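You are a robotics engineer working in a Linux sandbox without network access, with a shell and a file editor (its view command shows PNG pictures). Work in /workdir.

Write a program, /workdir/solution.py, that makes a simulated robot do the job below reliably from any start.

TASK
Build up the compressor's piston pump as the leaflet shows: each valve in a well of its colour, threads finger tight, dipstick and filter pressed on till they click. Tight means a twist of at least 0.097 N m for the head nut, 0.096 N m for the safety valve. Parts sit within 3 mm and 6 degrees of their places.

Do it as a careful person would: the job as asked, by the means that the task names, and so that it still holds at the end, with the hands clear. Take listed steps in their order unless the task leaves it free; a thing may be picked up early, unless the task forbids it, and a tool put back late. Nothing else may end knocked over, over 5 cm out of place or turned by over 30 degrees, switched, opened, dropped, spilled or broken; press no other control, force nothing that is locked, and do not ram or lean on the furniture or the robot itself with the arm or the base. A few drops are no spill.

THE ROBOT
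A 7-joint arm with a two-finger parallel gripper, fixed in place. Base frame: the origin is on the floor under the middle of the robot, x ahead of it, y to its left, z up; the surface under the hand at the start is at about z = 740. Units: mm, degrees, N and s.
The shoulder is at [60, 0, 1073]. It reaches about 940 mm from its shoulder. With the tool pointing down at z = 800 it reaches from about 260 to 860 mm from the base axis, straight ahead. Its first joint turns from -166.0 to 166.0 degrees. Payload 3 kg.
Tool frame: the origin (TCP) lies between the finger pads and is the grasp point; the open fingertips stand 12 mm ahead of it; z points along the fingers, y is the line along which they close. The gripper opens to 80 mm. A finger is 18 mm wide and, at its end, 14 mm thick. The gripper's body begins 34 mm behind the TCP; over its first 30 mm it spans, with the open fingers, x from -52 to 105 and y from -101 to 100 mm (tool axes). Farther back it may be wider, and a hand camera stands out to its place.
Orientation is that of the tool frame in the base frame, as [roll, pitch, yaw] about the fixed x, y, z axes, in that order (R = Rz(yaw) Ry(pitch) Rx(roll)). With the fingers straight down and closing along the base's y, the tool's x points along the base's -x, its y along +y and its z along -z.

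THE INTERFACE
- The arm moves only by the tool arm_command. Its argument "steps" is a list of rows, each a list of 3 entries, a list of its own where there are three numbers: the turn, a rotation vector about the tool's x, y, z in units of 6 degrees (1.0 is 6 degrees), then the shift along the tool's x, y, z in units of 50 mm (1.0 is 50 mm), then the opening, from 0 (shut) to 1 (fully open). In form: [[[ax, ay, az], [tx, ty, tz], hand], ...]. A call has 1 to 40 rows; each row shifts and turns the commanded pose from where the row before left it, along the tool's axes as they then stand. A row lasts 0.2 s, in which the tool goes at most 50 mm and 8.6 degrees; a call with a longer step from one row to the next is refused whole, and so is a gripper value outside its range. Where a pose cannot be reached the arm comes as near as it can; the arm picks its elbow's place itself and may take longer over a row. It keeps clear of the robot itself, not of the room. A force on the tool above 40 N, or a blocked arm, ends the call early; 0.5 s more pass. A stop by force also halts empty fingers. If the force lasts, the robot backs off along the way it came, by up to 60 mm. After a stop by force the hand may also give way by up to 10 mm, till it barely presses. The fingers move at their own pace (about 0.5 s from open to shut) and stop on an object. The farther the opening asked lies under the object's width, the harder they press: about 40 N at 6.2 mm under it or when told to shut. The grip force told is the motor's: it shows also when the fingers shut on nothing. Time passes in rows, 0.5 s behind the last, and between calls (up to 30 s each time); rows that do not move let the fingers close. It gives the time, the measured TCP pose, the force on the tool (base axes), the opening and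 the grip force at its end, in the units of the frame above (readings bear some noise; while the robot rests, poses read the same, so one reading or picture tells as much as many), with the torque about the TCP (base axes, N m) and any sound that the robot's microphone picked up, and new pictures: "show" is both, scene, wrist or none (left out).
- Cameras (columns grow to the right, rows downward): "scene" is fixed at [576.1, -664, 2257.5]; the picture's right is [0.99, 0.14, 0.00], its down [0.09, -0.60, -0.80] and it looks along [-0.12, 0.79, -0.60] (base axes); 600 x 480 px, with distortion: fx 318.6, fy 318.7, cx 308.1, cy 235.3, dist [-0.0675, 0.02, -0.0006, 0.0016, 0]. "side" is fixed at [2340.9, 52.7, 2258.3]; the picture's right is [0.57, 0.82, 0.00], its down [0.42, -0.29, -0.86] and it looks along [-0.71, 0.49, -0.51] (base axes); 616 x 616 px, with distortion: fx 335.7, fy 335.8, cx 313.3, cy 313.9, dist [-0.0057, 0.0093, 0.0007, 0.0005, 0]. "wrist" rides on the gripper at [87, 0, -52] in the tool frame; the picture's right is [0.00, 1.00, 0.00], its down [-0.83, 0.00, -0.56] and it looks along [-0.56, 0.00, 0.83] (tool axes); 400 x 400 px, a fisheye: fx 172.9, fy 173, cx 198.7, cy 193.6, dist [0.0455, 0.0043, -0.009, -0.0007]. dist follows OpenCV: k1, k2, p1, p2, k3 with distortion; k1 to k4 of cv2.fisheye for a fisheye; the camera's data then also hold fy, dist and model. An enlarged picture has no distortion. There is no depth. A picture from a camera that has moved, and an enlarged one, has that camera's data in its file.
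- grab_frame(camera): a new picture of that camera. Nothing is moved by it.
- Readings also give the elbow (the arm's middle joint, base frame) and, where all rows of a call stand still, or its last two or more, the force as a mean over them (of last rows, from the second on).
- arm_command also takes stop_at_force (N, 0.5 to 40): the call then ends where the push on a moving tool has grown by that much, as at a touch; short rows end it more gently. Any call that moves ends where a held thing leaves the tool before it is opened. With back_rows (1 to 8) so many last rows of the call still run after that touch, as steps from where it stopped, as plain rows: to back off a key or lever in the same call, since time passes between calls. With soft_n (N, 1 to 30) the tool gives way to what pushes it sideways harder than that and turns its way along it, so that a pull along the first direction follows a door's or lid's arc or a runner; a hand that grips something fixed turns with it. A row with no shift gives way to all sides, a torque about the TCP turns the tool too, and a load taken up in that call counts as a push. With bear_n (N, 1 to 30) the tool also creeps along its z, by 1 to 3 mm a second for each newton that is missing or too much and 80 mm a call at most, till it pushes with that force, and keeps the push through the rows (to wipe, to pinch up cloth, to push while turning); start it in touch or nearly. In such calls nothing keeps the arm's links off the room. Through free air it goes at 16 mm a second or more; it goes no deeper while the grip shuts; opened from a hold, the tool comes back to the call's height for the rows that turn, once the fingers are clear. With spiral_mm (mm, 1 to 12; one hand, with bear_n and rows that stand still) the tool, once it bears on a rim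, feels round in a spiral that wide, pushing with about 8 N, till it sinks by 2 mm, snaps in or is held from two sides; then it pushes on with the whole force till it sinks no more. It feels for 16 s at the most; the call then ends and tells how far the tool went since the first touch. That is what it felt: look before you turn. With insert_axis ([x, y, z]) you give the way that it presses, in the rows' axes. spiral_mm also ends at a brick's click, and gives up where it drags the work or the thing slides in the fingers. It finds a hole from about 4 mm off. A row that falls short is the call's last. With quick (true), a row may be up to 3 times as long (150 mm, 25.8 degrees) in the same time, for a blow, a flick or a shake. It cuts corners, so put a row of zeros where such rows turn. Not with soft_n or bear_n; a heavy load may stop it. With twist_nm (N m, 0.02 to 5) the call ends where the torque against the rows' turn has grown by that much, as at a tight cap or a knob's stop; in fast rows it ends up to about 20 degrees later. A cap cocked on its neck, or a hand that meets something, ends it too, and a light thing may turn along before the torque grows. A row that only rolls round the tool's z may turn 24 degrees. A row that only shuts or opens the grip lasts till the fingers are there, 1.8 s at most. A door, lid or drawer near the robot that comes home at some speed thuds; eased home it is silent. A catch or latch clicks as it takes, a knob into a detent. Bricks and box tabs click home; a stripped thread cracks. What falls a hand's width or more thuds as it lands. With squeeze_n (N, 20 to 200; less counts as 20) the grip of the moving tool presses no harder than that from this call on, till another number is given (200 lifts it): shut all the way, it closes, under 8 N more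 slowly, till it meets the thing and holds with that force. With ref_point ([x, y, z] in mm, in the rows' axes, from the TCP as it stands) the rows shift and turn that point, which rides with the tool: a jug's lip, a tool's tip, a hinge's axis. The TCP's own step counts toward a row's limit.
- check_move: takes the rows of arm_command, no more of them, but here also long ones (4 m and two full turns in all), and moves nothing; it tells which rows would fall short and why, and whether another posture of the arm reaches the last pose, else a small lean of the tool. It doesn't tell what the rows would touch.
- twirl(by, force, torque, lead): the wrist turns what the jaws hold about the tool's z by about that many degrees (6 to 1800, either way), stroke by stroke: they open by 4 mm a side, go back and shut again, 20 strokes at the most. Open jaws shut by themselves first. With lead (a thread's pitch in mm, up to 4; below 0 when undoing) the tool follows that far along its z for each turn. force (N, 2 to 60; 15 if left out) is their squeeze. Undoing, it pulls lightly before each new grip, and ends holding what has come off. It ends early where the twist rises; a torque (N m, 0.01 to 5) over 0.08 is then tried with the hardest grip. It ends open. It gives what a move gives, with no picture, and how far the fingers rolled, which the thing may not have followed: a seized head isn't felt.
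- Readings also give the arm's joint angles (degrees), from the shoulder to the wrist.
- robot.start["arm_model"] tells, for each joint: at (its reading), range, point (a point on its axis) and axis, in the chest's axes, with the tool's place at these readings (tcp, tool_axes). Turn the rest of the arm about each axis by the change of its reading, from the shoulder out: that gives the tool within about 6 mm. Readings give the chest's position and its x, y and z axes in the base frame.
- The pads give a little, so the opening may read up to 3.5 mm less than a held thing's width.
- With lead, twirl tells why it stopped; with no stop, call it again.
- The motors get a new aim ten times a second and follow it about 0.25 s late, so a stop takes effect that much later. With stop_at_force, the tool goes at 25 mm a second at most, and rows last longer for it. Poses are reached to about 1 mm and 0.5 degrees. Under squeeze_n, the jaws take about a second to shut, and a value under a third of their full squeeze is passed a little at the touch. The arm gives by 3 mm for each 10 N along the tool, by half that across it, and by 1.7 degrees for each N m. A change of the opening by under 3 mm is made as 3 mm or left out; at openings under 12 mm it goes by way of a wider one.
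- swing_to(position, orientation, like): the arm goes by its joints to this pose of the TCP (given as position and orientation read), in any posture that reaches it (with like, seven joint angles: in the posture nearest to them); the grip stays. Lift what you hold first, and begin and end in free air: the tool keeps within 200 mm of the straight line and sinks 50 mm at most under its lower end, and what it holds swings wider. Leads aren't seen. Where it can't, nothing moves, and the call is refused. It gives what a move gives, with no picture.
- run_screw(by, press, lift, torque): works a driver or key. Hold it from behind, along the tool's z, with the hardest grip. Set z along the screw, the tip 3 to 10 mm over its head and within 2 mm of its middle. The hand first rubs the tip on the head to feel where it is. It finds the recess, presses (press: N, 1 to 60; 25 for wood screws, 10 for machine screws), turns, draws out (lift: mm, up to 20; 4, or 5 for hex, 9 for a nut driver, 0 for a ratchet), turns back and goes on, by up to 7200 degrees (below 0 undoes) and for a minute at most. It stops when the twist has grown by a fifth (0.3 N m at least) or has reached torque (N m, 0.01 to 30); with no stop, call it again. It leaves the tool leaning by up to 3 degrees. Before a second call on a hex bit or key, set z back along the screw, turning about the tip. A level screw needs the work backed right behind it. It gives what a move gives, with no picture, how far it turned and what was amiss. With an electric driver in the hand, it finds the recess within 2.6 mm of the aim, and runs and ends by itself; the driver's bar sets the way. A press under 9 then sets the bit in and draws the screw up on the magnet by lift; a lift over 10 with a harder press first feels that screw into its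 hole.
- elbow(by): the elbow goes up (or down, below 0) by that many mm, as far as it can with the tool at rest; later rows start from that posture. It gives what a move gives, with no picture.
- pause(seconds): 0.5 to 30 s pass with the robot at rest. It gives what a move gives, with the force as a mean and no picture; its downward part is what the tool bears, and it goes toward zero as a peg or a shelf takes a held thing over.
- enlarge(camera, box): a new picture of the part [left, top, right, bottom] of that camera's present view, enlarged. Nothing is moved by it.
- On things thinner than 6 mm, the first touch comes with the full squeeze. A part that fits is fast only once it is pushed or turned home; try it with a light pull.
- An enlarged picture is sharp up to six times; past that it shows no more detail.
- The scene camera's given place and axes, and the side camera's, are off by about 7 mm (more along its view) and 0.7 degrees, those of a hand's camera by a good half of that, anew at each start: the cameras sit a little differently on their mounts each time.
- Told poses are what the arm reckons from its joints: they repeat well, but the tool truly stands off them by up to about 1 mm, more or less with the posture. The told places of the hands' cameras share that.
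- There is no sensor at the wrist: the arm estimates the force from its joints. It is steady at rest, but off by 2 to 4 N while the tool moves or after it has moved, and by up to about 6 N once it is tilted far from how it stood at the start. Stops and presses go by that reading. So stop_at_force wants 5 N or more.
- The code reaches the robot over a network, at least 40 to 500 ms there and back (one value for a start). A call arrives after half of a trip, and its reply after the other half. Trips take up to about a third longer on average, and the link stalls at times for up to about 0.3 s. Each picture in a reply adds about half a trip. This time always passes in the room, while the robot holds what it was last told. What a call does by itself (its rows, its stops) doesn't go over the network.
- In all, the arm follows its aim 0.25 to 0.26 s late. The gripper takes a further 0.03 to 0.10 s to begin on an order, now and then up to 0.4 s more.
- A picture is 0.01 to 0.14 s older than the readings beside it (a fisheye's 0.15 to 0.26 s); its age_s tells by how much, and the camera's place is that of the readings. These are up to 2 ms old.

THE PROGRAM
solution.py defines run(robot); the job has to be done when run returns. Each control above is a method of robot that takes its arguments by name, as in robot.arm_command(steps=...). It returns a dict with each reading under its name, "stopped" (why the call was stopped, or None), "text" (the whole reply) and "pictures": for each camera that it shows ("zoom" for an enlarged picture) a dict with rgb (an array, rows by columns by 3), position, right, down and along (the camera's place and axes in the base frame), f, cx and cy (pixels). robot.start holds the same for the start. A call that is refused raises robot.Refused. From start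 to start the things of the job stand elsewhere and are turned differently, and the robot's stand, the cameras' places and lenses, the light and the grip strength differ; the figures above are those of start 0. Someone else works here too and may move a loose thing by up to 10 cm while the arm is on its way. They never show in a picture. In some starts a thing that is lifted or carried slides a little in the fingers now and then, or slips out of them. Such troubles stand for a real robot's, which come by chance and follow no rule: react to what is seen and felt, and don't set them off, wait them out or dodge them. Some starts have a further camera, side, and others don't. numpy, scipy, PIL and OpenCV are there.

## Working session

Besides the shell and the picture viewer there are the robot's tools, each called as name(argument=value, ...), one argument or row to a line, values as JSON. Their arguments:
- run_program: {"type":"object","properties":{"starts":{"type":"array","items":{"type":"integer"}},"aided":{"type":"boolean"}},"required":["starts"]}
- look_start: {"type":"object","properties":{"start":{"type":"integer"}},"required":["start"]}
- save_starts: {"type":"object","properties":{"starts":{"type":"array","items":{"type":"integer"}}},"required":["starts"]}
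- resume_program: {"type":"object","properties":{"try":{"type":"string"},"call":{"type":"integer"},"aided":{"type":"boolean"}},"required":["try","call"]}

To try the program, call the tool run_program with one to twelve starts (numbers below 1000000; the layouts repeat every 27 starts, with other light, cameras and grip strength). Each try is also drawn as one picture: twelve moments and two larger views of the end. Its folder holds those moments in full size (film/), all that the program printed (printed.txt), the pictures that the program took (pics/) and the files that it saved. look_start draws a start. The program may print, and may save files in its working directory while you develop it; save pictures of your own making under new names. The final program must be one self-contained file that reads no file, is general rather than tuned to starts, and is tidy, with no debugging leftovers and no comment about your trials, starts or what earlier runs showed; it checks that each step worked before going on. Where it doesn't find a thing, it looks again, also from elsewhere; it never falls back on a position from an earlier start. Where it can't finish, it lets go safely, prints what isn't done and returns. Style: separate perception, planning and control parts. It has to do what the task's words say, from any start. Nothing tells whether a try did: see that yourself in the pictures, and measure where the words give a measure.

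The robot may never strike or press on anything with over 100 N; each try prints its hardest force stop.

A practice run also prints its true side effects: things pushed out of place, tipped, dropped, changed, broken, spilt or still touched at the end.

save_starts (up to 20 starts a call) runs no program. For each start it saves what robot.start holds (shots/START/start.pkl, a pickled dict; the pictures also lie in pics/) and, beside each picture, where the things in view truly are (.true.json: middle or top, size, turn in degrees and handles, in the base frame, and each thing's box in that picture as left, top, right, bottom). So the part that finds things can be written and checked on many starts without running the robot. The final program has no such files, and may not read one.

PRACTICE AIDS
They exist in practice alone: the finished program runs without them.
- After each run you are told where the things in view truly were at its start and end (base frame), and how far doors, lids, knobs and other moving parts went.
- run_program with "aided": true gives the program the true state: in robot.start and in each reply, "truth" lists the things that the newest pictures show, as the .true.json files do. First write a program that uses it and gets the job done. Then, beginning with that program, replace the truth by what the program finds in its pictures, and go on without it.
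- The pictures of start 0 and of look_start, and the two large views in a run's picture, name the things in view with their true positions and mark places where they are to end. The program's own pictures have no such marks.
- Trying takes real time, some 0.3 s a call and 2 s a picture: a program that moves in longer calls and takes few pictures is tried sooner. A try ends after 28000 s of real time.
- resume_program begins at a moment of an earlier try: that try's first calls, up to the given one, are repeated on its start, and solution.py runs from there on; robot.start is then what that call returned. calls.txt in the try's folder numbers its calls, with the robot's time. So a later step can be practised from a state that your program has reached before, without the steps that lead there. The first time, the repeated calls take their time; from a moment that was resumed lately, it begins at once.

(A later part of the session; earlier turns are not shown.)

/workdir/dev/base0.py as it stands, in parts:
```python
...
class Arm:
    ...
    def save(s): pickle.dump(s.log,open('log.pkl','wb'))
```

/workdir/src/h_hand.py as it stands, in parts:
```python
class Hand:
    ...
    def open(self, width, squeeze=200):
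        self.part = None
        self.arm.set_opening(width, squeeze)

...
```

run_program(
  starts=[200,201,202,203,204,205,206,207,208,209,210,211],
)

```text
start 200: the program ran to its end; ended at 1586 s after 787 calls; force stops 0; side effects: none; picture: runs/051_start200/film.png
truly, at the start (base frame, mm): copper gasket middle [194.0, 460.0, 755.0], turned -32.0 degrees; valve plate middle [417.0, 637.0, 745.0], turned -172.0 degrees; delivery valve middle [393.0, 267.0, 747.0], turned -67.0 degrees; delivery valve middle [691.0, 197.0, 747.0], turned -4.0 degrees; intake valve middle [525.0, 175.0, 747.0], turned 17.0 degrees; intake valve middle [606.0, 296.0, 747.0], turned -147.0 degrees; head gasket middle [244.0, 542.0, 755.0], turned -32.0 degrees; cylinder head middle [780.0, 307.0, 767.0], turned 45.0 degrees; pleated element middle [586.0, 228.0, 751.0], turned -44.0 degrees; head nut middle [103.0, 537.0, 745.0], turned 20.0 degrees; pump dipstick middle [279.0, 770.0, 750.0], turned -138.0 degrees; safety valve middle [128.0, 646.0, 793.0], turned -35.0 degrees; filter base middle [497.0, 257.0, 749.0], turned -126.0 degrees; filter cover middle [676.0, 97.0, 754.0], turned -71.0 degrees
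truly, at the end (base frame, mm): copper gasket middle [496.0, 424.0, 853.0], turned 135.0 degrees; valve plate middle [495.0, 424.0, 859.0], turned -45.0 degrees; delivery valve middle [473.0, 430.0, 864.0], turned -44.0 degrees; delivery valve middle [501.0, 401.0, 864.0], turned 19.0 degrees; intake valve middle [518.0, 419.0, 864.0], turned 50.0 degrees; intake valve middle [490.0, 448.0, 864.0], turned -146.0 degrees; head gasket middle [495.0, 424.0, 864.0], turned -45.0 degrees; cylinder head middle [495.0, 424.0, 892.0], turned -45.0 degrees; pleated element middle [484.0, 437.0, 923.0], turned -29.0 degrees; head nut middle [472.0, 474.0, 896.0], turned 41.0 degrees; head nut middle [442.0, 450.0, 896.0], turned -92.0 degrees; head nut middle [521.0, 371.0, 896.0], turned -38.0 degrees; head nut middle [544.0, 402.0, 896.0], turned 0.0 degrees; pump dipstick middle [564.0, 356.0, 798.0], turned -35.0 degrees; safety valve middle [512.0, 407.0, 918.0], turned -30.0 degrees; filter base middle [484.0, 436.0, 916.0], turned -112.0 degrees
The copper gasket: it slipped out of the fingers.
The copper gasket: it slipped out of the fingers.
The copper gasket: it slipped out of the fingers.
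The red valve: it slipped out of the fingers.
The red valve: it is not where it was.
The safety valve: it slipped out of the fingers.
The filter cover: it slipped out of the fingers.

start 201: the program ran to its end; ended at 1379 s after 641 calls; force stops 0; side effects: none; picture: runs/051_start201/film.png
truly, at the start (base frame, mm): copper gasket middle [74.0, 530.0, 755.0], turned -32.0 degrees; valve plate middle [202.0, 686.0, 745.0], turned -37.0 degrees; delivery valve middle [229.0, 396.0, 747.0], turned 92.0 degrees; delivery valve middle [283.0, 463.0, 747.0], turned 178.0 degrees; intake valve middle [320.0, 280.0, 747.0], turned 43.0 degrees; intake valve middle [298.0, 342.0, 747.0], turned 17.0 degrees; head gasket middle [125.0, 611.0, 755.0], turned -32.0 degrees; cylinder head middle [637.0, 366.0, 767.0], turned 79.0 degrees; pleated element middle [517.0, 382.0, 751.0], turned -53.0 degrees; head nut middle [305.0, 745.0, 745.0], turned -151.0 degrees; head nut middle [417.0, 282.0, 745.0], turned -114.0 degrees; head nut middle [473.0, 250.0, 745.0], turned -9.0 degrees; head nut middle [534.0, 219.0, 745.0], turned -38.0 degrees; pump dipstick middle [181.0, 459.0, 750.0], turned -122.0 degrees; safety valve middle [61.0, 719.0, 793.0], turned -51.0 degrees; filter base middle [534.0, 473.0, 749.0], turned 3.0 degrees
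truly, at the end (base frame, mm): copper gasket middle [353.0, 495.0, 853.0], turned -45.0 degrees; valve plate middle [354.0, 495.0, 859.0], turned -45.0 degrees; head gasket middle [354.0, 495.0, 864.0], turned -45.0 degrees; cylinder head middle [354.0, 495.0, 892.0], turned -45.0 degrees; head nut middle [403.0, 473.0, 896.0], turned -1.0 degrees; head nut middle [300.0, 521.0, 896.0], turned 38.0 degrees; head nut middle [331.0, 545.0, 896.0], turned 71.0 degrees; head nut middle [380.0, 442.0, 896.0], turned 78.0 degrees; pump dipstick middle [422.0, 427.0, 798.0], turned -55.0 degrees; safety valve middle [371.0, 478.0, 918.0], turned 45.0 degrees; filter base middle [342.0, 507.0, 916.0], turned 66.0 degrees; filter cover middle [342.0, 507.0, 926.0], turned 43.0 degrees; leaflet middle [523.0, 756.0, 873.0], turned -53.0 degrees; gasket rest middle [99.0, 570.0, 747.0], turned -32.0 degrees; drilled block middle [85.0, 738.0, 760.0], turned -51.0 degrees

start 202: the program ran to its end; ended at 1562 s after 712 calls; force stops 0; side effects: none; picture: runs/051_start202/film.png
truly, at the start (base frame, mm): copper gasket middle [171.0, 641.0, 755.0], turned -30.0 degrees; valve plate middle [392.0, 738.0, 745.0], turned -29.0 degrees; delivery valve middle [597.0, 451.0, 747.0], turned 110.0 degrees; delivery valve middle [630.0, 222.0, 747.0], turned -4.0 degrees; intake valve middle [330.0, 321.0, 747.0], turned -132.0 degrees; intake valve middle [613.0, 308.0, 747.0], turned -71.0 degrees; head gasket middle [219.0, 725.0, 755.0], turned -30.0 degrees; cylinder head middle [521.0, 374.0, 767.0], turned -139.0 degrees; pleated element middle [577.0, 623.0, 751.0], turned 130.0 degrees; head nut middle [150.0, 792.0, 745.0], turned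 67.0 degrees; head nut middle [268.0, 541.0, 745.0], turned -59.0 degrees; pump dipstick middle [333.0, 488.0, 750.0], turned -82.0 degrees; safety valve middle [2.0, 715.0, 793.0], turned -43.0 degrees; filter base middle [693.0, 431.0, 749.0], turned 88.0 degrees; filter cover middle [551.0, 273.0, 754.0], turned -144.0 degrees
truly, at the end (base frame, mm): copper gasket middle [425.0, 566.0, 853.0], turned -45.0 degrees; valve plate middle [423.0, 566.0, 859.0], turned -45.0 degrees; head gasket middle [424.0, 565.0, 864.0], turned -45.0 degrees; cylinder head middle [424.0, 565.0, 892.0], turned -45.0 degrees; pleated element middle [412.0, 577.0, 923.0], turned 145.0 degrees; head nut middle [474.0, 543.0, 896.0], turned 55.0 degrees; head nut middle [371.0, 592.0, 896.0], turned -145.0 degrees; head nut middle [450.0, 513.0, 896.0], turned 78.0 degrees; pump dipstick middle [493.0, 497.0, 798.0], turned -18.0 degrees; safety valve middle [441.0, 548.0, 918.0], turned 15.0 degrees; filter base middle [412.0, 577.0, 916.0], turned 118.0 degrees; filter cover middle [412.0, 577.0, 926.0], turned -116.0 degrees; gasket rest middle [195.0, 683.0, 747.0], turned -30.0 degrees; leaflet middle [673.0, 771.0, 873.0], turned -44.0 degrees
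The head nut: it has to be taken another way.

start 203: the program ran to its end; ended at 1602 s after 753 calls; force stops 1, the hardest at 40 N; side effects: none; picture: runs/051_start203/film.png
truly, at the start (base frame, mm): copper gasket middle [311.0, 494.0, 755.0], turned -97.0 degrees; valve plate middle [552.0, 720.0, 745.0], turned 10.0 degrees; delivery valve middle [298.0, -22.0, 747.0], turned -120.0 degrees; delivery valve middle [633.0, -120.0, 747.0], turned 165.0 degrees; intake valve middle [289.0, 54.0, 747.0], turned -126.0 degrees; intake valve middle [553.0, -267.0, 747.0], turned 7.0 degrees; head gasket middle [407.0, 482.0, 755.0], turned -97.0 degrees; cylinder head middle [344.0, 211.0, 767.0], turned -27.0 degrees; pleated element middle [381.0, -177.0, 751.0], turned -35.0 degrees; head nut middle [505.0, -41.0, 745.0], turned 89.0 degrees; pump dipstick middle [335.0, 661.0, 750.0], turned 157.0 degrees; safety valve middle [506.0, 621.0, 793.0], turned -79.0 degrees; filter base middle [666.0, 205.0, 749.0], turned 178.0 degrees; filter cover middle [565.0, -99.0, 754.0], turned -83.0 degrees; gasket rest middle [359.0, 488.0, 747.0], turned -97.0 degrees; drilled block middle [535.0, 626.0, 760.0], turned -79.0 degrees
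truly, at the end (base frame, mm): copper gasket middle [501.0, 200.0, 853.0], turned -90.0 degrees; valve plate middle [500.0, 200.0, 858.0], turned -90.0 degrees; delivery valve middle [488.0, 220.0, 864.0], turned -129.0 degrees; delivery valve middle [488.0, 180.0, 864.0], turned 172.0 degrees; intake valve middle [513.0, 220.0, 864.0], turned -83.0 degrees; intake valve middle [513.0, 180.0, 864.0], turned 56.0 degrees; head gasket middle [499.0, 200.0, 864.0], turned -90.0 degrees; cylinder head middle [500.0, 199.0, 892.0], turned -90.0 degrees; pleated element middle [500.0, 216.0, 923.0], turned 9.0 degrees; head nut middle [519.0, 149.0, 896.0], turned -110.0 degrees; head nut middle [481.0, 256.0, 896.0], turned -121.0 degrees; head nut middle [481.0, 144.0, 896.0], turned -48.0 degrees; pump dipstick middle [500.0, 103.0, 798.0], turned -100.0 degrees; safety valve middle [500.0, 175.0, 918.0], turned -75.0 degrees; filter base middle [500.0, 216.0, 916.0], turned -137.0 degrees; filter cover middle [500.0, 216.0, 926.0], turned -40.0 degrees
The valve plate: it slipped out of the fingers.
The safety valve: it is not where it was.
The filter element: it cannot be made out between the fingers.

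start 204: the program ran to its end; ended at 1409 s after 701 calls; force stops 0; side effects: none; picture: runs/051_start204/film.png
truly, at the start (base frame, mm): copper gasket middle [186.0, 415.0, 755.0], turned -22.0 degrees; valve plate middle [492.0, 524.0, 745.0], turned -71.0 degrees; delivery valve middle [382.0, 194.0, 747.0], turned -9.0 degrees; delivery valve middle [474.0, 172.0, 747.0], turned -174.0 degrees; intake valve middle [713.0, 77.0, 747.0], turned -82.0 degrees; intake valve middle [561.0, 133.0, 747.0], turned 78.0 degrees; head gasket middle [222.0, 504.0, 755.0], turned -22.0 degrees; cylinder head middle [773.0, 245.0, 767.0], turned -151.0 degrees; pleated element middle [317.0, 292.0, 751.0], turned 52.0 degrees; head nut middle [593.0, 445.0, 745.0], turned -57.0 degrees; head nut middle [464.0, 108.0, 745.0], turned -39.0 degrees; head nut middle [577.0, -3.0, 745.0], turned 114.0 degrees; head nut middle [337.0, 409.0, 745.0], turned 1.0 degrees; pump dipstick middle [131.0, 630.0, 750.0], turned 147.0 degrees; safety valve middle [358.0, 571.0, 793.0], turned -9.0 degrees; filter base middle [621.0, 221.0, 749.0], turned 52.0 degrees
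truly, at the end (base frame, mm): copper gasket middle [495.0, 354.0, 853.0], turned -45.0 degrees; valve plate middle [495.0, 353.0, 858.0], turned -45.0 degrees; cylinder head middle [495.0, 353.0, 892.0], turned -45.0 degrees; head nut middle [544.0, 331.0, 896.0], turned -34.0 degrees; head nut middle [442.0, 380.0, 896.0], turned 74.0 degrees; head nut middle [472.0, 403.0, 896.0], turned -144.0 degrees; head nut middle [521.0, 301.0, 896.0], turned -162.0 degrees; pump dipstick middle [564.0, 285.0, 798.0], turned -18.0 degrees; safety valve middle [512.0, 336.0, 918.0], turned 65.0 degrees; filter base middle [483.0, 365.0, 916.0], turned 52.0 degrees; filter cover middle [483.0, 365.0, 926.0], turned -178.0 degrees; drilled block middle [363.0, 601.0, 760.0], turned -9.0 degrees; leaflet middle [771.0, 531.0, 873.0], turned -48.0 degrees; gasket rest middle [204.0, 460.0, 747.0], turned -22.0 degrees
The red valve: it slipped out of the fingers.
The cylinder head: it slipped out of the fingers.
The head nut: it is not where it was.
The filter cover: it slipped out of the fingers.

start 205: the program ran to its end; ended at 2306 s after 1038 calls; force stops 0; side effects: none; picture: runs/051_start205/film.png
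truly, at the start (base frame, mm): copper gasket middle [344.0, 407.0, 755.0], turned -44.0 degrees; valve plate middle [509.0, 544.0, 745.0], turned -51.0 degrees; delivery valve middle [631.0, 1.0, 747.0], turned 147.0 degrees; delivery valve middle [529.0, 233.0, 747.0], turned 44.0 degrees; intake valve middle [866.0, 33.0, 747.0], turned -70.0 degrees; intake valve middle [716.0, 84.0, 747.0], turned -30.0 degrees; head gasket middle [411.0, 476.0, 755.0], turned -44.0 degrees; cylinder head middle [853.0, 206.0, 767.0], turned -48.0 degrees; pleated element middle [743.0, 341.0, 751.0], turned -31.0 degrees; head nut middle [182.0, 500.0, 745.0], turned -108.0 degrees; head nut middle [772.0, 302.0, 745.0], turned 33.0 degrees; head nut middle [612.0, 157.0, 745.0], turned 32.0 degrees; head nut middle [511.0, 102.0, 745.0], turned 61.0 degrees; pump dipstick middle [166.0, 576.0, 750.0], turned 130.0 degrees; safety valve middle [322.0, 613.0, 793.0], turned -70.0 degrees; filter base middle [640.0, 106.0, 749.0], turned -142.0 degrees
truly, at the end (base frame, mm): copper gasket middle [602.0, 319.0, 853.0], turned -45.0 degrees; valve plate middle [601.0, 318.0, 858.0], turned -45.0 degrees; delivery valve middle [607.0, 295.0, 864.0], turned 176.0 degrees; delivery valve middle [579.0, 323.0, 864.0], turned 95.0 degrees; intake valve middle [595.0, 341.0, 864.0], turned -39.0 degrees; intake valve middle [624.0, 313.0, 864.0], turned 18.0 degrees; head gasket middle [601.0, 318.0, 864.0], turned -45.0 degrees; cylinder head middle [600.0, 319.0, 892.0], turned -45.0 degrees; pleated element middle [589.0, 331.0, 923.0], turned 13.0 degrees; head nut middle [650.0, 296.0, 896.0], turned 21.0 degrees; head nut middle [548.0, 345.0, 896.0], turned 12.0 degrees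; head nut middle [627.0, 265.0, 896.0], turned 86.0 degrees; head nut middle [578.0, 368.0, 896.0], turned 153.0 degrees; pump dipstick middle [670.0, 250.0, 798.0], turned -47.0 degrees; safety valve middle [617.0, 302.0, 918.0], turned 5.0 degrees; filter base middle [588.0, 331.0, 916.0], turned -110.0 degrees
The cylinder head: it slipped out of the fingers.
The head nut: it slipped out of the fingers.
The head nut: it slipped out of the fingers.
The head nut: something is in the way of the fingers.
The filter element: it slipped out of the fingers.
The filter cover: it slipped out of the fingers.
The filter cover: it slipped out of the fingers.

start 206: the program ran to its end; ended at 1405 s after 626 calls; force stops 0; side effects: none; picture: runs/051_start206/film.png
truly, at the start (base frame, mm): copper gasket middle [182.0, 532.0, 755.0], turned -52.0 degrees; valve plate middle [374.0, 618.0, 745.0], turned -54.0 degrees; delivery valve middle [411.0, 255.0, 747.0], turned 161.0 degrees; delivery valve middle [801.0, 252.0, 747.0], turned 174.0 degrees; intake valve middle [461.0, 295.0, 747.0], turned 63.0 degrees; intake valve middle [430.0, 195.0, 747.0], turned 177.0 degrees; head gasket middle [258.0, 590.0, 755.0], turned -52.0 degrees; cylinder head middle [670.0, 318.0, 767.0], turned -87.0 degrees; pleated element middle [576.0, 554.0, 751.0], turned 96.0 degrees; head nut middle [327.0, 330.0, 745.0], turned 99.0 degrees; head nut middle [327.0, 436.0, 745.0], turned -155.0 degrees; head nut middle [688.0, 183.0, 745.0], turned 3.0 degrees; pump dipstick middle [254.0, 393.0, 750.0], turned -175.0 degrees; safety valve middle [211.0, 729.0, 793.0], turned -60.0 degrees; filter base middle [493.0, 219.0, 749.0], turned -136.0 degrees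; filter cover middle [686.0, 100.0, 754.0], turned -142.0 degrees
truly, at the end (base frame, mm): copper gasket middle [496.0, 425.0, 853.0], turned -45.0 degrees; valve plate middle [496.0, 424.0, 858.0], turned -45.0 degrees; delivery valve middle [501.0, 401.0, 864.0], turned 165.0 degrees; delivery valve middle [473.0, 430.0, 864.0], turned -166.0 degrees; intake valve middle [519.0, 419.0, 864.0], turned 82.0 degrees; intake valve middle [490.0, 448.0, 864.0], turned -165.0 degrees; head gasket middle [495.0, 424.0, 864.0], turned -45.0 degrees; cylinder head middle [495.0, 424.0, 892.0], turned -45.0 degrees; head nut middle [544.0, 402.0, 896.0], turned 169.0 degrees; head nut middle [472.0, 474.0, 896.0], turned -150.0 degrees; head nut middle [521.0, 371.0, 896.0], turned 70.0 degrees; head nut middle [442.0, 450.0, 896.0], turned 140.0 degrees; pump dipstick middle [564.0, 356.0, 798.0], turned -47.0 degrees; safety valve middle [512.0, 407.0, 918.0], turned 14.0 degrees; filter base middle [483.0, 436.0, 916.0], turned -121.0 degrees; filter cover middle [483.0, 436.0, 926.0], turned -113.0 degrees

start 207: the program ran to its end; ended at 1301 s after 667 calls; force stops 0; side effects: none; picture: runs/051_start207/film.png
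truly, at the start (base frame, mm): copper gasket middle [161.0, 472.0, 755.0], turned -23.0 degrees; valve plate middle [304.0, 675.0, 745.0], turned -106.0 degrees; delivery valve middle [305.0, 321.0, 747.0], turned -81.0 degrees; delivery valve middle [649.0, 139.0, 747.0], turned -170.0 degrees; intake valve middle [496.0, 289.0, 747.0], turned -127.0 degrees; intake valve middle [490.0, 159.0, 747.0], turned -107.0 degrees; head gasket middle [198.0, 561.0, 755.0], turned -23.0 degrees; cylinder head middle [657.0, 264.0, 767.0], turned 159.0 degrees; pleated element middle [317.0, 380.0, 751.0], turned -55.0 degrees; head nut middle [237.0, 340.0, 745.0], turned 60.0 degrees; pump dipstick middle [394.0, 568.0, 750.0], turned -112.0 degrees; safety valve middle [120.0, 714.0, 793.0], turned -60.0 degrees; filter base middle [552.0, 229.0, 749.0], turned -50.0 degrees; filter cover middle [731.0, 69.0, 754.0], turned 103.0 degrees; gasket rest middle [179.0, 517.0, 747.0], turned -23.0 degrees
truly, at the end (base frame, mm): copper gasket middle [424.0, 424.0, 853.0], turned -45.0 degrees; valve plate middle [425.0, 425.0, 858.0], turned -45.0 degrees; head gasket middle [425.0, 424.0, 864.0], turned -45.0 degrees; cylinder head middle [424.0, 425.0, 892.0], turned -45.0 degrees; head nut middle [402.0, 474.0, 896.0], turned 92.0 degrees; head nut middle [371.0, 450.0, 896.0], turned -93.0 degrees; head nut middle [474.0, 402.0, 896.0], turned 108.0 degrees; head nut middle [450.0, 371.0, 896.0], turned -167.0 degrees; pump dipstick middle [493.0, 356.0, 798.0], turned -32.0 degrees; safety valve middle [441.0, 408.0, 918.0], turned 15.0 degrees; filter base middle [412.0, 437.0, 916.0], turned -35.0 degrees; filter cover middle [412.0, 437.0, 926.0], turned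 148.0 degrees; leaflet middle [687.0, 591.0, 873.0], turned -40.0 degrees; gasket rest middle [179.0, 517.0, 747.0], turned -23.0 degrees
The cylinder head: it is not where it was.

start 208: the program ran to its end; ended at 1477 s after 667 calls; force stops 1, the hardest at 40 N; side effects: none; picture: runs/051_start208/film.png
truly, at the start (base frame, mm): copper gasket middle [232.0, 410.0, 755.0], turned -78.0 degrees; valve plate middle [429.0, 554.0, 745.0], turned 26.0 degrees; delivery valve middle [413.0, 260.0, 747.0], turned 171.0 degrees; intake valve middle [811.0, -85.0, 747.0], turned 148.0 degrees; intake valve middle [739.0, 95.0, 747.0], turned -8.0 degrees; head gasket middle [326.0, 431.0, 755.0], turned -78.0 degrees; cylinder head middle [837.0, 161.0, 767.0], turned 143.0 degrees; pleated element middle [426.0, 126.0, 751.0], turned 143.0 degrees; pump dipstick middle [447.0, 360.0, 750.0], turned 50.0 degrees; safety valve middle [323.0, 598.0, 793.0], turned -50.0 degrees; filter base middle [754.0, -153.0, 749.0], turned 62.0 degrees; filter cover middle [673.0, -6.0, 754.0], turned -50.0 degrees; gasket rest middle [279.0, 421.0, 747.0], turned -78.0 degrees; drilled block middle [346.0, 617.0, 760.0], turned -50.0 degrees
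truly, at the end (base frame, mm): copper gasket middle [566.0, 283.0, 853.0], turned -45.0 degrees; valve plate middle [567.0, 283.0, 858.0], turned -45.0 degrees; intake valve middle [561.0, 306.0, 864.0], turned 178.0 degrees; intake valve middle [589.0, 278.0, 864.0], turned 38.0 degrees; head gasket middle [566.0, 282.0, 864.0], turned -45.0 degrees; cylinder head middle [565.0, 283.0, 892.0], turned -45.0 degrees; pleated element middle [554.0, 295.0, 923.0], turned 159.0 degrees; head nut middle [592.0, 230.0, 896.0], turned 96.0 degrees; head nut middle [513.0, 309.0, 896.0], turned -116.0 degrees; head nut middle [615.0, 260.0, 896.0], turned -157.0 degrees; pump dipstick middle [634.0, 214.0, 798.0], turned -93.0 degrees; safety valve middle [582.0, 266.0, 918.0], turned 6.0 degrees; filter base middle [553.0, 295.0, 916.0], turned 122.0 degrees; filter cover middle [553.0, 295.0, 926.0], turned -6.0 degrees; leaflet middle [741.0, 565.0, 873.0], turned -46.0 degrees; gasket rest middle [279.0, 421.0, 747.0], turned -78.0 degrees
The blue valve: it is not where it was.

start 209: the program ran to its end; ended at 1253 s after 648 calls; force stops 0; side effects: none; picture: runs/051_start209/film.png
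truly, at the start (base frame, mm): copper gasket middle [63.0, 574.0, 755.0], turned -49.0 degrees; valve plate middle [352.0, 658.0, 745.0], turned 145.0 degrees; delivery valve middle [251.0, 386.0, 747.0], turned 107.0 degrees; delivery valve middle [483.0, 572.0, 747.0], turned -151.0 degrees; intake valve middle [576.0, 66.0, 747.0], turned 123.0 degrees; intake valve middle [640.0, 381.0, 747.0], turned -53.0 degrees; head gasket middle [135.0, 637.0, 755.0], turned -49.0 degrees; cylinder head middle [602.0, 282.0, 767.0], turned 138.0 degrees; pleated element middle [466.0, 273.0, 751.0], turned 33.0 degrees; head nut middle [435.0, 352.0, 745.0], turned -59.0 degrees; head nut middle [330.0, 256.0, 745.0], turned -5.0 degrees; pump dipstick middle [-74.0, 762.0, 750.0], turned 169.0 degrees; safety valve middle [16.0, 764.0, 793.0], turned -31.0 degrees; filter base middle [280.0, 320.0, 749.0], turned -83.0 degrees; filter cover middle [647.0, 143.0, 754.0], turned 152.0 degrees; gasket rest middle [99.0, 605.0, 747.0], turned -49.0 degrees
truly, at the end (base frame, mm): copper gasket middle [354.0, 494.0, 853.0], turned -45.0 degrees; valve plate middle [353.0, 496.0, 859.0], turned -45.0 degrees; intake valve middle [376.0, 490.0, 864.0], turned -176.0 degrees; intake valve middle [348.0, 519.0, 864.0], turned -23.0 degrees; head gasket middle [354.0, 495.0, 864.0], turned -45.0 degrees; cylinder head middle [354.0, 496.0, 892.0], turned -45.0 degrees; pleated element middle [342.0, 507.0, 923.0], turned 63.0 degrees; head nut middle [380.0, 442.0, 896.0], turned 81.0 degrees; head nut middle [301.0, 521.0, 896.0], turned -145.0 degrees; head nut middle [331.0, 544.0, 896.0], turned 127.0 degrees; head nut middle [403.0, 472.0, 896.0], turned 57.0 degrees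; pump dipstick middle [422.0, 426.0, 798.0], turned -12.0 degrees; safety valve middle [371.0, 479.0, 918.0], turned 45.0 degrees; filter base middle [342.0, 508.0, 916.0], turned -84.0 degrees; filter cover middle [342.0, 508.0, 926.0], turned -165.0 degrees; leaflet middle [526.0, 744.0, 873.0], turned -48.0 degrees
The head nut: it is not where it was.

start 210: the program ran to its end; ended at 1311 s after 614 calls; force stops 0; side effects: none; picture: runs/051_start210/film.png
truly, at the start (base frame, mm): copper gasket middle [8.0, 589.0, 755.0], turned -57.0 degrees; valve plate middle [132.0, 769.0, 745.0], turned 142.0 degrees; delivery valve middle [444.0, 412.0, 747.0], turned 151.0 degrees; delivery valve middle [611.0, 284.0, 747.0], turned -88.0 degrees; intake valve middle [456.0, 119.0, 747.0], turned -10.0 degrees; intake valve middle [255.0, 319.0, 747.0], turned 148.0 degrees; head gasket middle [88.0, 642.0, 755.0], turned -57.0 degrees; cylinder head middle [459.0, 282.0, 767.0], turned -178.0 degrees; pleated element middle [188.0, 389.0, 751.0], turned -66.0 degrees; head nut middle [231.0, 671.0, 745.0], turned -130.0 degrees; head nut middle [298.0, 344.0, 745.0], turned 143.0 degrees; head nut middle [541.0, 477.0, 745.0], turned 130.0 degrees; pump dipstick middle [94.0, 448.0, 750.0], turned -135.0 degrees; filter base middle [349.0, 624.0, 749.0], turned -149.0 degrees; filter cover middle [391.0, 138.0, 754.0], turned -54.0 degrees
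truly, at the end (base frame, mm): copper gasket middle [283.0, 495.0, 853.0], turned -45.0 degrees; valve plate middle [283.0, 496.0, 859.0], turned -45.0 degrees; head gasket middle [283.0, 495.0, 864.0], turned -45.0 degrees; cylinder head middle [283.0, 495.0, 892.0], turned -45.0 degrees; pleated element middle [272.0, 508.0, 923.0], turned -51.0 degrees; head nut middle [309.0, 442.0, 896.0], turned 143.0 degrees; head nut middle [332.0, 472.0, 896.0], turned 2.0 degrees; head nut middle [230.0, 521.0, 896.0], turned -69.0 degrees; pump dipstick middle [351.0, 426.0, 798.0], turned -11.0 degrees; safety valve middle [300.0, 478.0, 918.0], turned 45.0 degrees; filter base middle [271.0, 507.0, 916.0], turned -134.0 degrees; filter cover middle [271.0, 507.0, 926.0], turned -25.0 degrees; gasket rest middle [48.0, 615.0, 747.0], turned -57.0 degrees; leaflet middle [550.0, 700.0, 873.0], turned -46.0 degrees

start 211: the program ran to its end; ended at 1366 s after 650 calls; force stops 1, the hardest at 40 N; side effects: none; picture: runs/051_start211/film.png
truly, at the start (base frame, mm): copper gasket middle [119.0, 529.0, 755.0], turned -53.0 degrees; valve plate middle [331.0, 626.0, 745.0], turned -3.0 degrees; delivery valve middle [545.0, 122.0, 747.0], turned -85.0 degrees; delivery valve middle [580.0, 91.0, 747.0], turned -80.0 degrees; intake valve middle [476.0, 222.0, 747.0], turned 170.0 degrees; intake valve middle [657.0, 142.0, 747.0], turned 156.0 degrees; head gasket middle [196.0, 586.0, 755.0], turned -53.0 degrees; cylinder head middle [632.0, 351.0, 767.0], turned 66.0 degrees; pleated element middle [635.0, 24.0, 751.0], turned 40.0 degrees; head nut middle [333.0, 324.0, 745.0], turned -71.0 degrees; head nut middle [295.0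, 352.0, 745.0], turned 50.0 degrees; head nut middle [209.0, 464.0, 745.0], turned 179.0 degrees; pump dipstick middle [290.0, 448.0, 750.0], turned -163.0 degrees; filter base middle [712.0, 271.0, 749.0], turned -3.0 degrees; filter cover middle [744.0, 16.0, 754.0], turned 113.0 degrees
truly, at the end (base frame, mm): copper gasket middle [424.0, 424.0, 853.0], turned -45.0 degrees; valve plate middle [425.0, 424.0, 859.0], turned -45.0 degrees; head gasket middle [424.0, 424.0, 864.0], turned -45.0 degrees; cylinder head middle [425.0, 425.0, 892.0], turned -45.0 degrees; pleated element middle [412.0, 437.0, 923.0], turned 83.0 degrees; head nut middle [450.0, 371.0, 896.0], turned 78.0 degrees; head nut middle [371.0, 450.0, 896.0], turned 98.0 degrees; head nut middle [474.0, 402.0, 896.0], turned 180.0 degrees; pump dipstick middle [493.0, 356.0, 798.0], turned -94.0 degrees; safety valve middle [442.0, 408.0, 918.0], turned -45.0 degrees; filter base middle [412.0, 437.0, 916.0], turned 13.0 degrees; filter cover middle [412.0, 437.0, 926.0], turned 158.0 degrees; leaflet middle [649.0, 624.0, 873.0], turned -49.0 degrees; gasket rest middle [158.0, 558.0, 747.0], turned -54.0 degrees
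```

```bash
cd /workdir; ls runs/051_start200 runs/051_start200/film; ls runs/051_start200/pics | wc -l; grep -n "left the tool\|thud" runs/051_start200/calls.txt | head; sed -n 60,175p runs/051_start200/calls.txt | cut -c1-110 | grep -n "enlarge" | wc -l; sed -n 70,76p runs/051_start200/calls.txt | cut -c1-200; ls runs/051_start200/pics | sed -n 1,8p
```

```text
runs/051_start200:
calls.txt
film
film.png
pics
printed.txt
solution.py

runs/051_start200/film:
00_0s.png
01_39s.png
02_101s.png
03_159s.png
04_239s.png
05_371s.png
06_526s.png
07_811s.png
08_947s.png
09_1116s.png
10_1376s.png
11_1586s.png
448
36
70 75.5 s enlarge
71 79.4 s arm_command
72 80.9 s arm_command
73 82.3 s arm_command
74 82.4 s enlarge
75 83.3 s check_move
76 88.3 s arm_command
000_scene.json
000_scene.png
000_side.json
000_side.png
000_wrist.json
000_wrist.png
002_zoom.json
002_zoom.png
```

View /workdir/runs/051_start200/film.png

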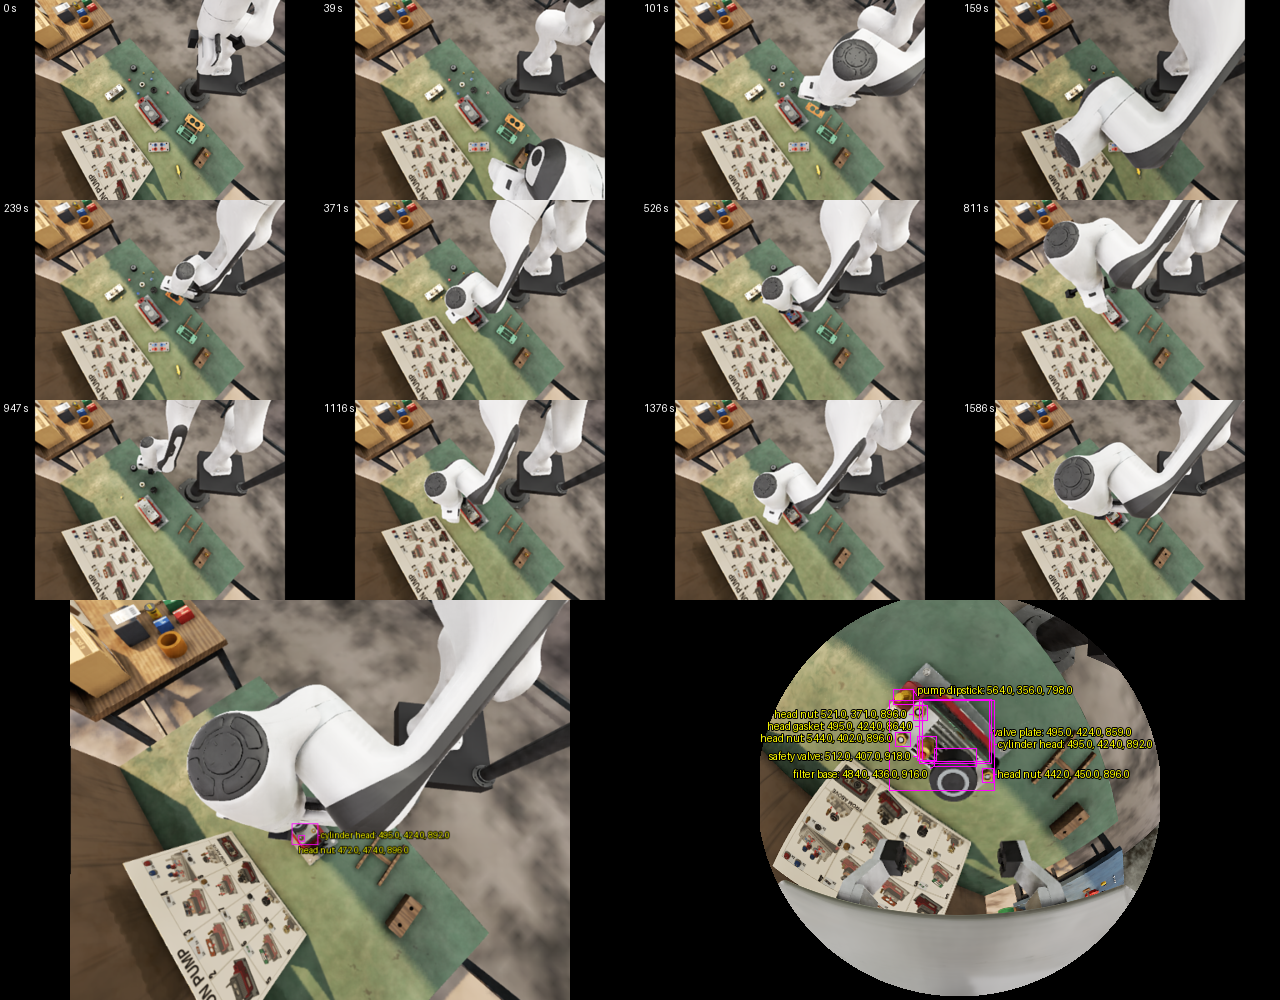

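```bash
cd /workdir; awk '$2>60 && $2<300 && $4=="enlarge"{printf "%s(%ss) ",$1,$2}' runs/051_start200/calls.txt; echo; python - <<'E'
import glob,cv2,numpy as np,re
fs=[f for f in sorted(glob.glob('/workdir/runs/051_start200/pics/*_zoom.png')) if 68<=int(f.split('/')[-1].split('_')[0])<=190]
ims=[]
for f in fs[:40]:
    im=cv2.resize(cv2.imread(f),(190,190),interpolation=cv2.INTER_AREA); cv2.putText(im,f.split('/')[-1][:3],(2,14),0,.5,(0,255,255),1); ims.append(im)
while len(ims)%8: ims.append(ims[0]*0)
cv2.imwrite('/workdir/view/a.png',np.vstack([np.hstack(ims[i:i+8]) for i in range(0,len(ims),8)]))
E
```

```text
65(61.1s) 66(61.6s) 67(62.0s) 70(75.5s) 74(82.4s) 81(95.8s) 82(96.1s) 83(97.1s) 86(111.0s) 90(125.7s) 94(135.8s) 100(146.3s) 107(157.8s) 108(158.1s) 109(159.1s) 112(172.2s) 116(186.9s) 120(202.0s) 126(212.3s) 132(225.2s) 133(225.5s) 134(226.5s) 137(238.9s) 141(253.0s) 145(262.6s) 149(269.5s) 153(277.1s) 155(278.8s) 158(285.5s) 161(289.2s) 165(296.7s) 
```

View /workdir/view/a.png

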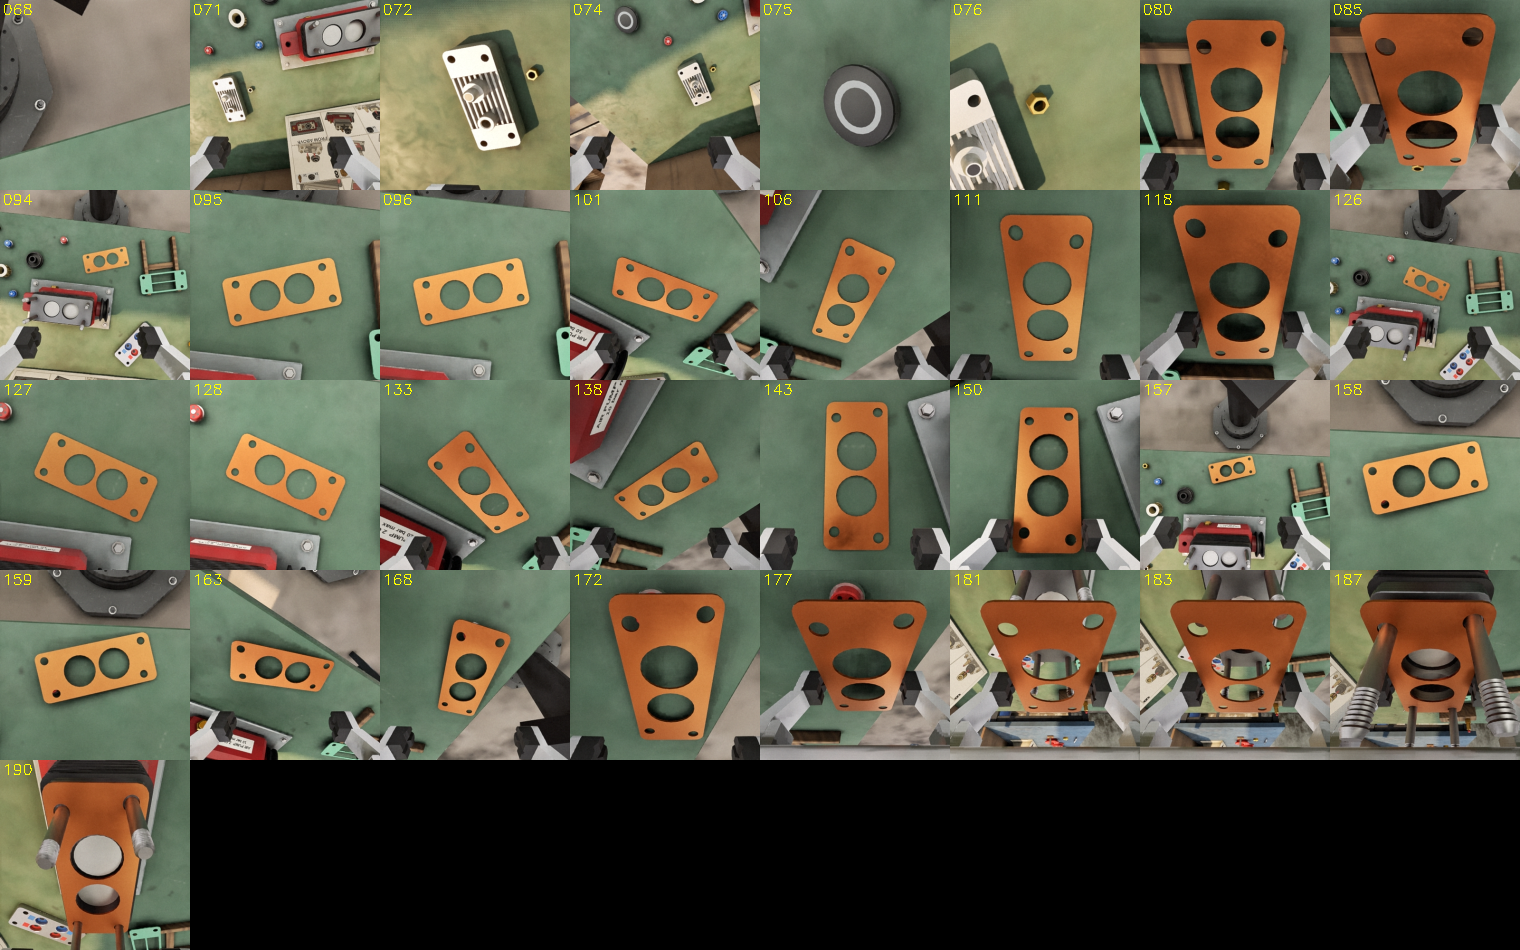

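```bash
cd /workdir && md5sum solution.py final_v1.py && ls runs | tail -15 && ls runs/051_start205 && cat runs/051_start205/printed.txt | tail -40
```

```text
d68af887f53052a652337e92b5831c0d  solution.py
d68af887f53052a652337e92b5831c0d  final_v1.py
050_start78
050_start79
050_start95
051_start200
051_start201
051_start202
051_start203
051_start204
051_start205
051_start206
051_start207
051_start208
051_start209
051_start210
051_start211
calls.txt
film
film.png
pics
printed.txt
solution.py
The cylinder head: it slipped out of the fingers.
The head nut: it slipped out of the fingers.
The head nut: it slipped out of the fingers.
The head nut: something is in the way of the fingers.
The filter element: it slipped out of the fingers.
The filter cover: it slipped out of the fingers.
The filter cover: it slipped out of the fingers.
```

View /workdir/runs/051_start205/film.png

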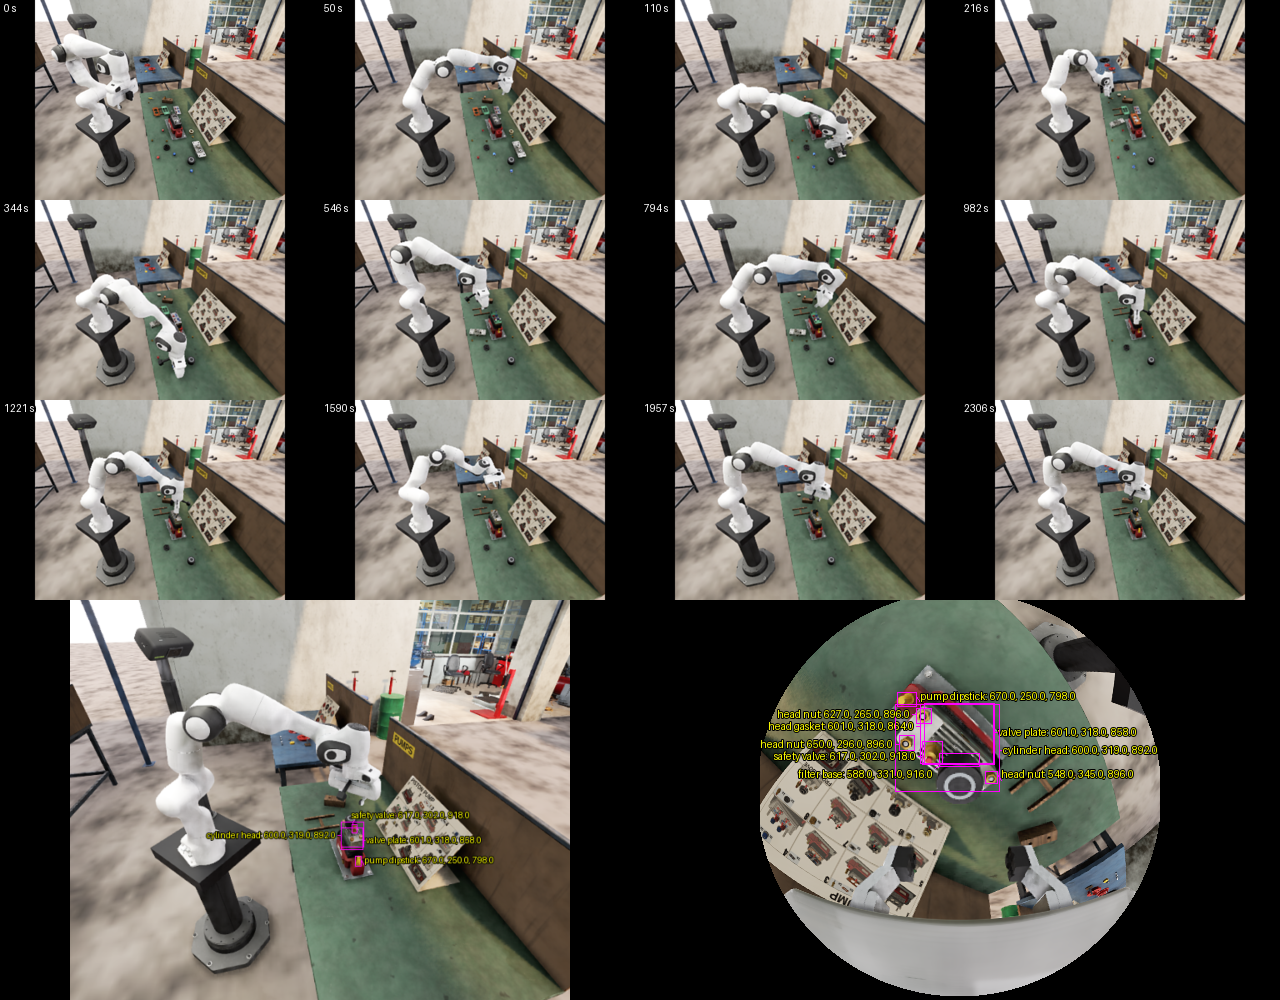

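```bash
cd /workdir && ls runs/051_start205/film && ls runs/051_start205/pics | tail -12 && tail -25 runs/051_start205/calls.txt | cut -c1-220
```

```text
00_0s.png
01_50s.png
02_110s.png
03_216s.png
04_344s.png
05_546s.png
06_794s.png
07_982s.png
08_1221s.png
09_1590s.png
10_1957s.png
11_2306s.png
984_zoom.json
984_zoom.png
988_zoom.json
988_zoom.png
992_zoom.json
992_zoom.png
994_zoom.json
994_zoom.png
996_zoom.json
996_zoom.png
999_zoom.json
999_zoom.png
1014 2271.4 s arm_command
1015 2271.4 s enlarge
1016 2275.2 s arm_command
1017 2276.6 s arm_command
1018 2278.0 s arm_command
1019 2278.1 s enlarge
1020 2278.9 s check_move
1021 2286.5 s arm_command
1022 2288.1 s arm_command
1023 2288.1 s enlarge
1024 2289.8 s arm_command
1025 2289.8 s enlarge
1026 2292.4 s arm_command
1027 2294.8 s arm_command
1028 2294.9 s enlarge
1029 2295.9 s arm_command
1030 2296.7 s arm_command
1031 2297.5 s arm_command
1032 2298.2 s arm_command
1033 2299.0 s arm_command
1034 2300.4 s arm_command
1035 2302.2 s arm_command
1036 2304.2 s arm_command
1037 2304.3 s enlarge
1038 2306.1 s arm_command
```

```bash
cd /workdir && python3 - <<'E'
from PIL import Image
import glob,re
fs=sorted(glob.glob('runs/051_start205/pics/*_zoom.png'),key=lambda f:int(re.findall(r'(\d+)_zoom',f)[0]))[-6:]
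print(fs)
ims=[Image.open(f).convert('RGB').resize((420,420)) for f in fs]
M=Image.new('RGB',(1260,840))
for i,im in enumerate(ims): M.paste(im,((i%3)*420,(i//3)*420))
M.save('m205.png')
E
```

```text
['runs/051_start205/pics/1083_zoom.png', 'runs/051_start205/pics/1087_zoom.png', 'runs/051_start205/pics/1091_zoom.png', 'runs/051_start205/pics/1093_zoom.png', 'runs/051_start205/pics/1097_zoom.png', 'runs/051_start205/pics/1106_zoom.png']
```

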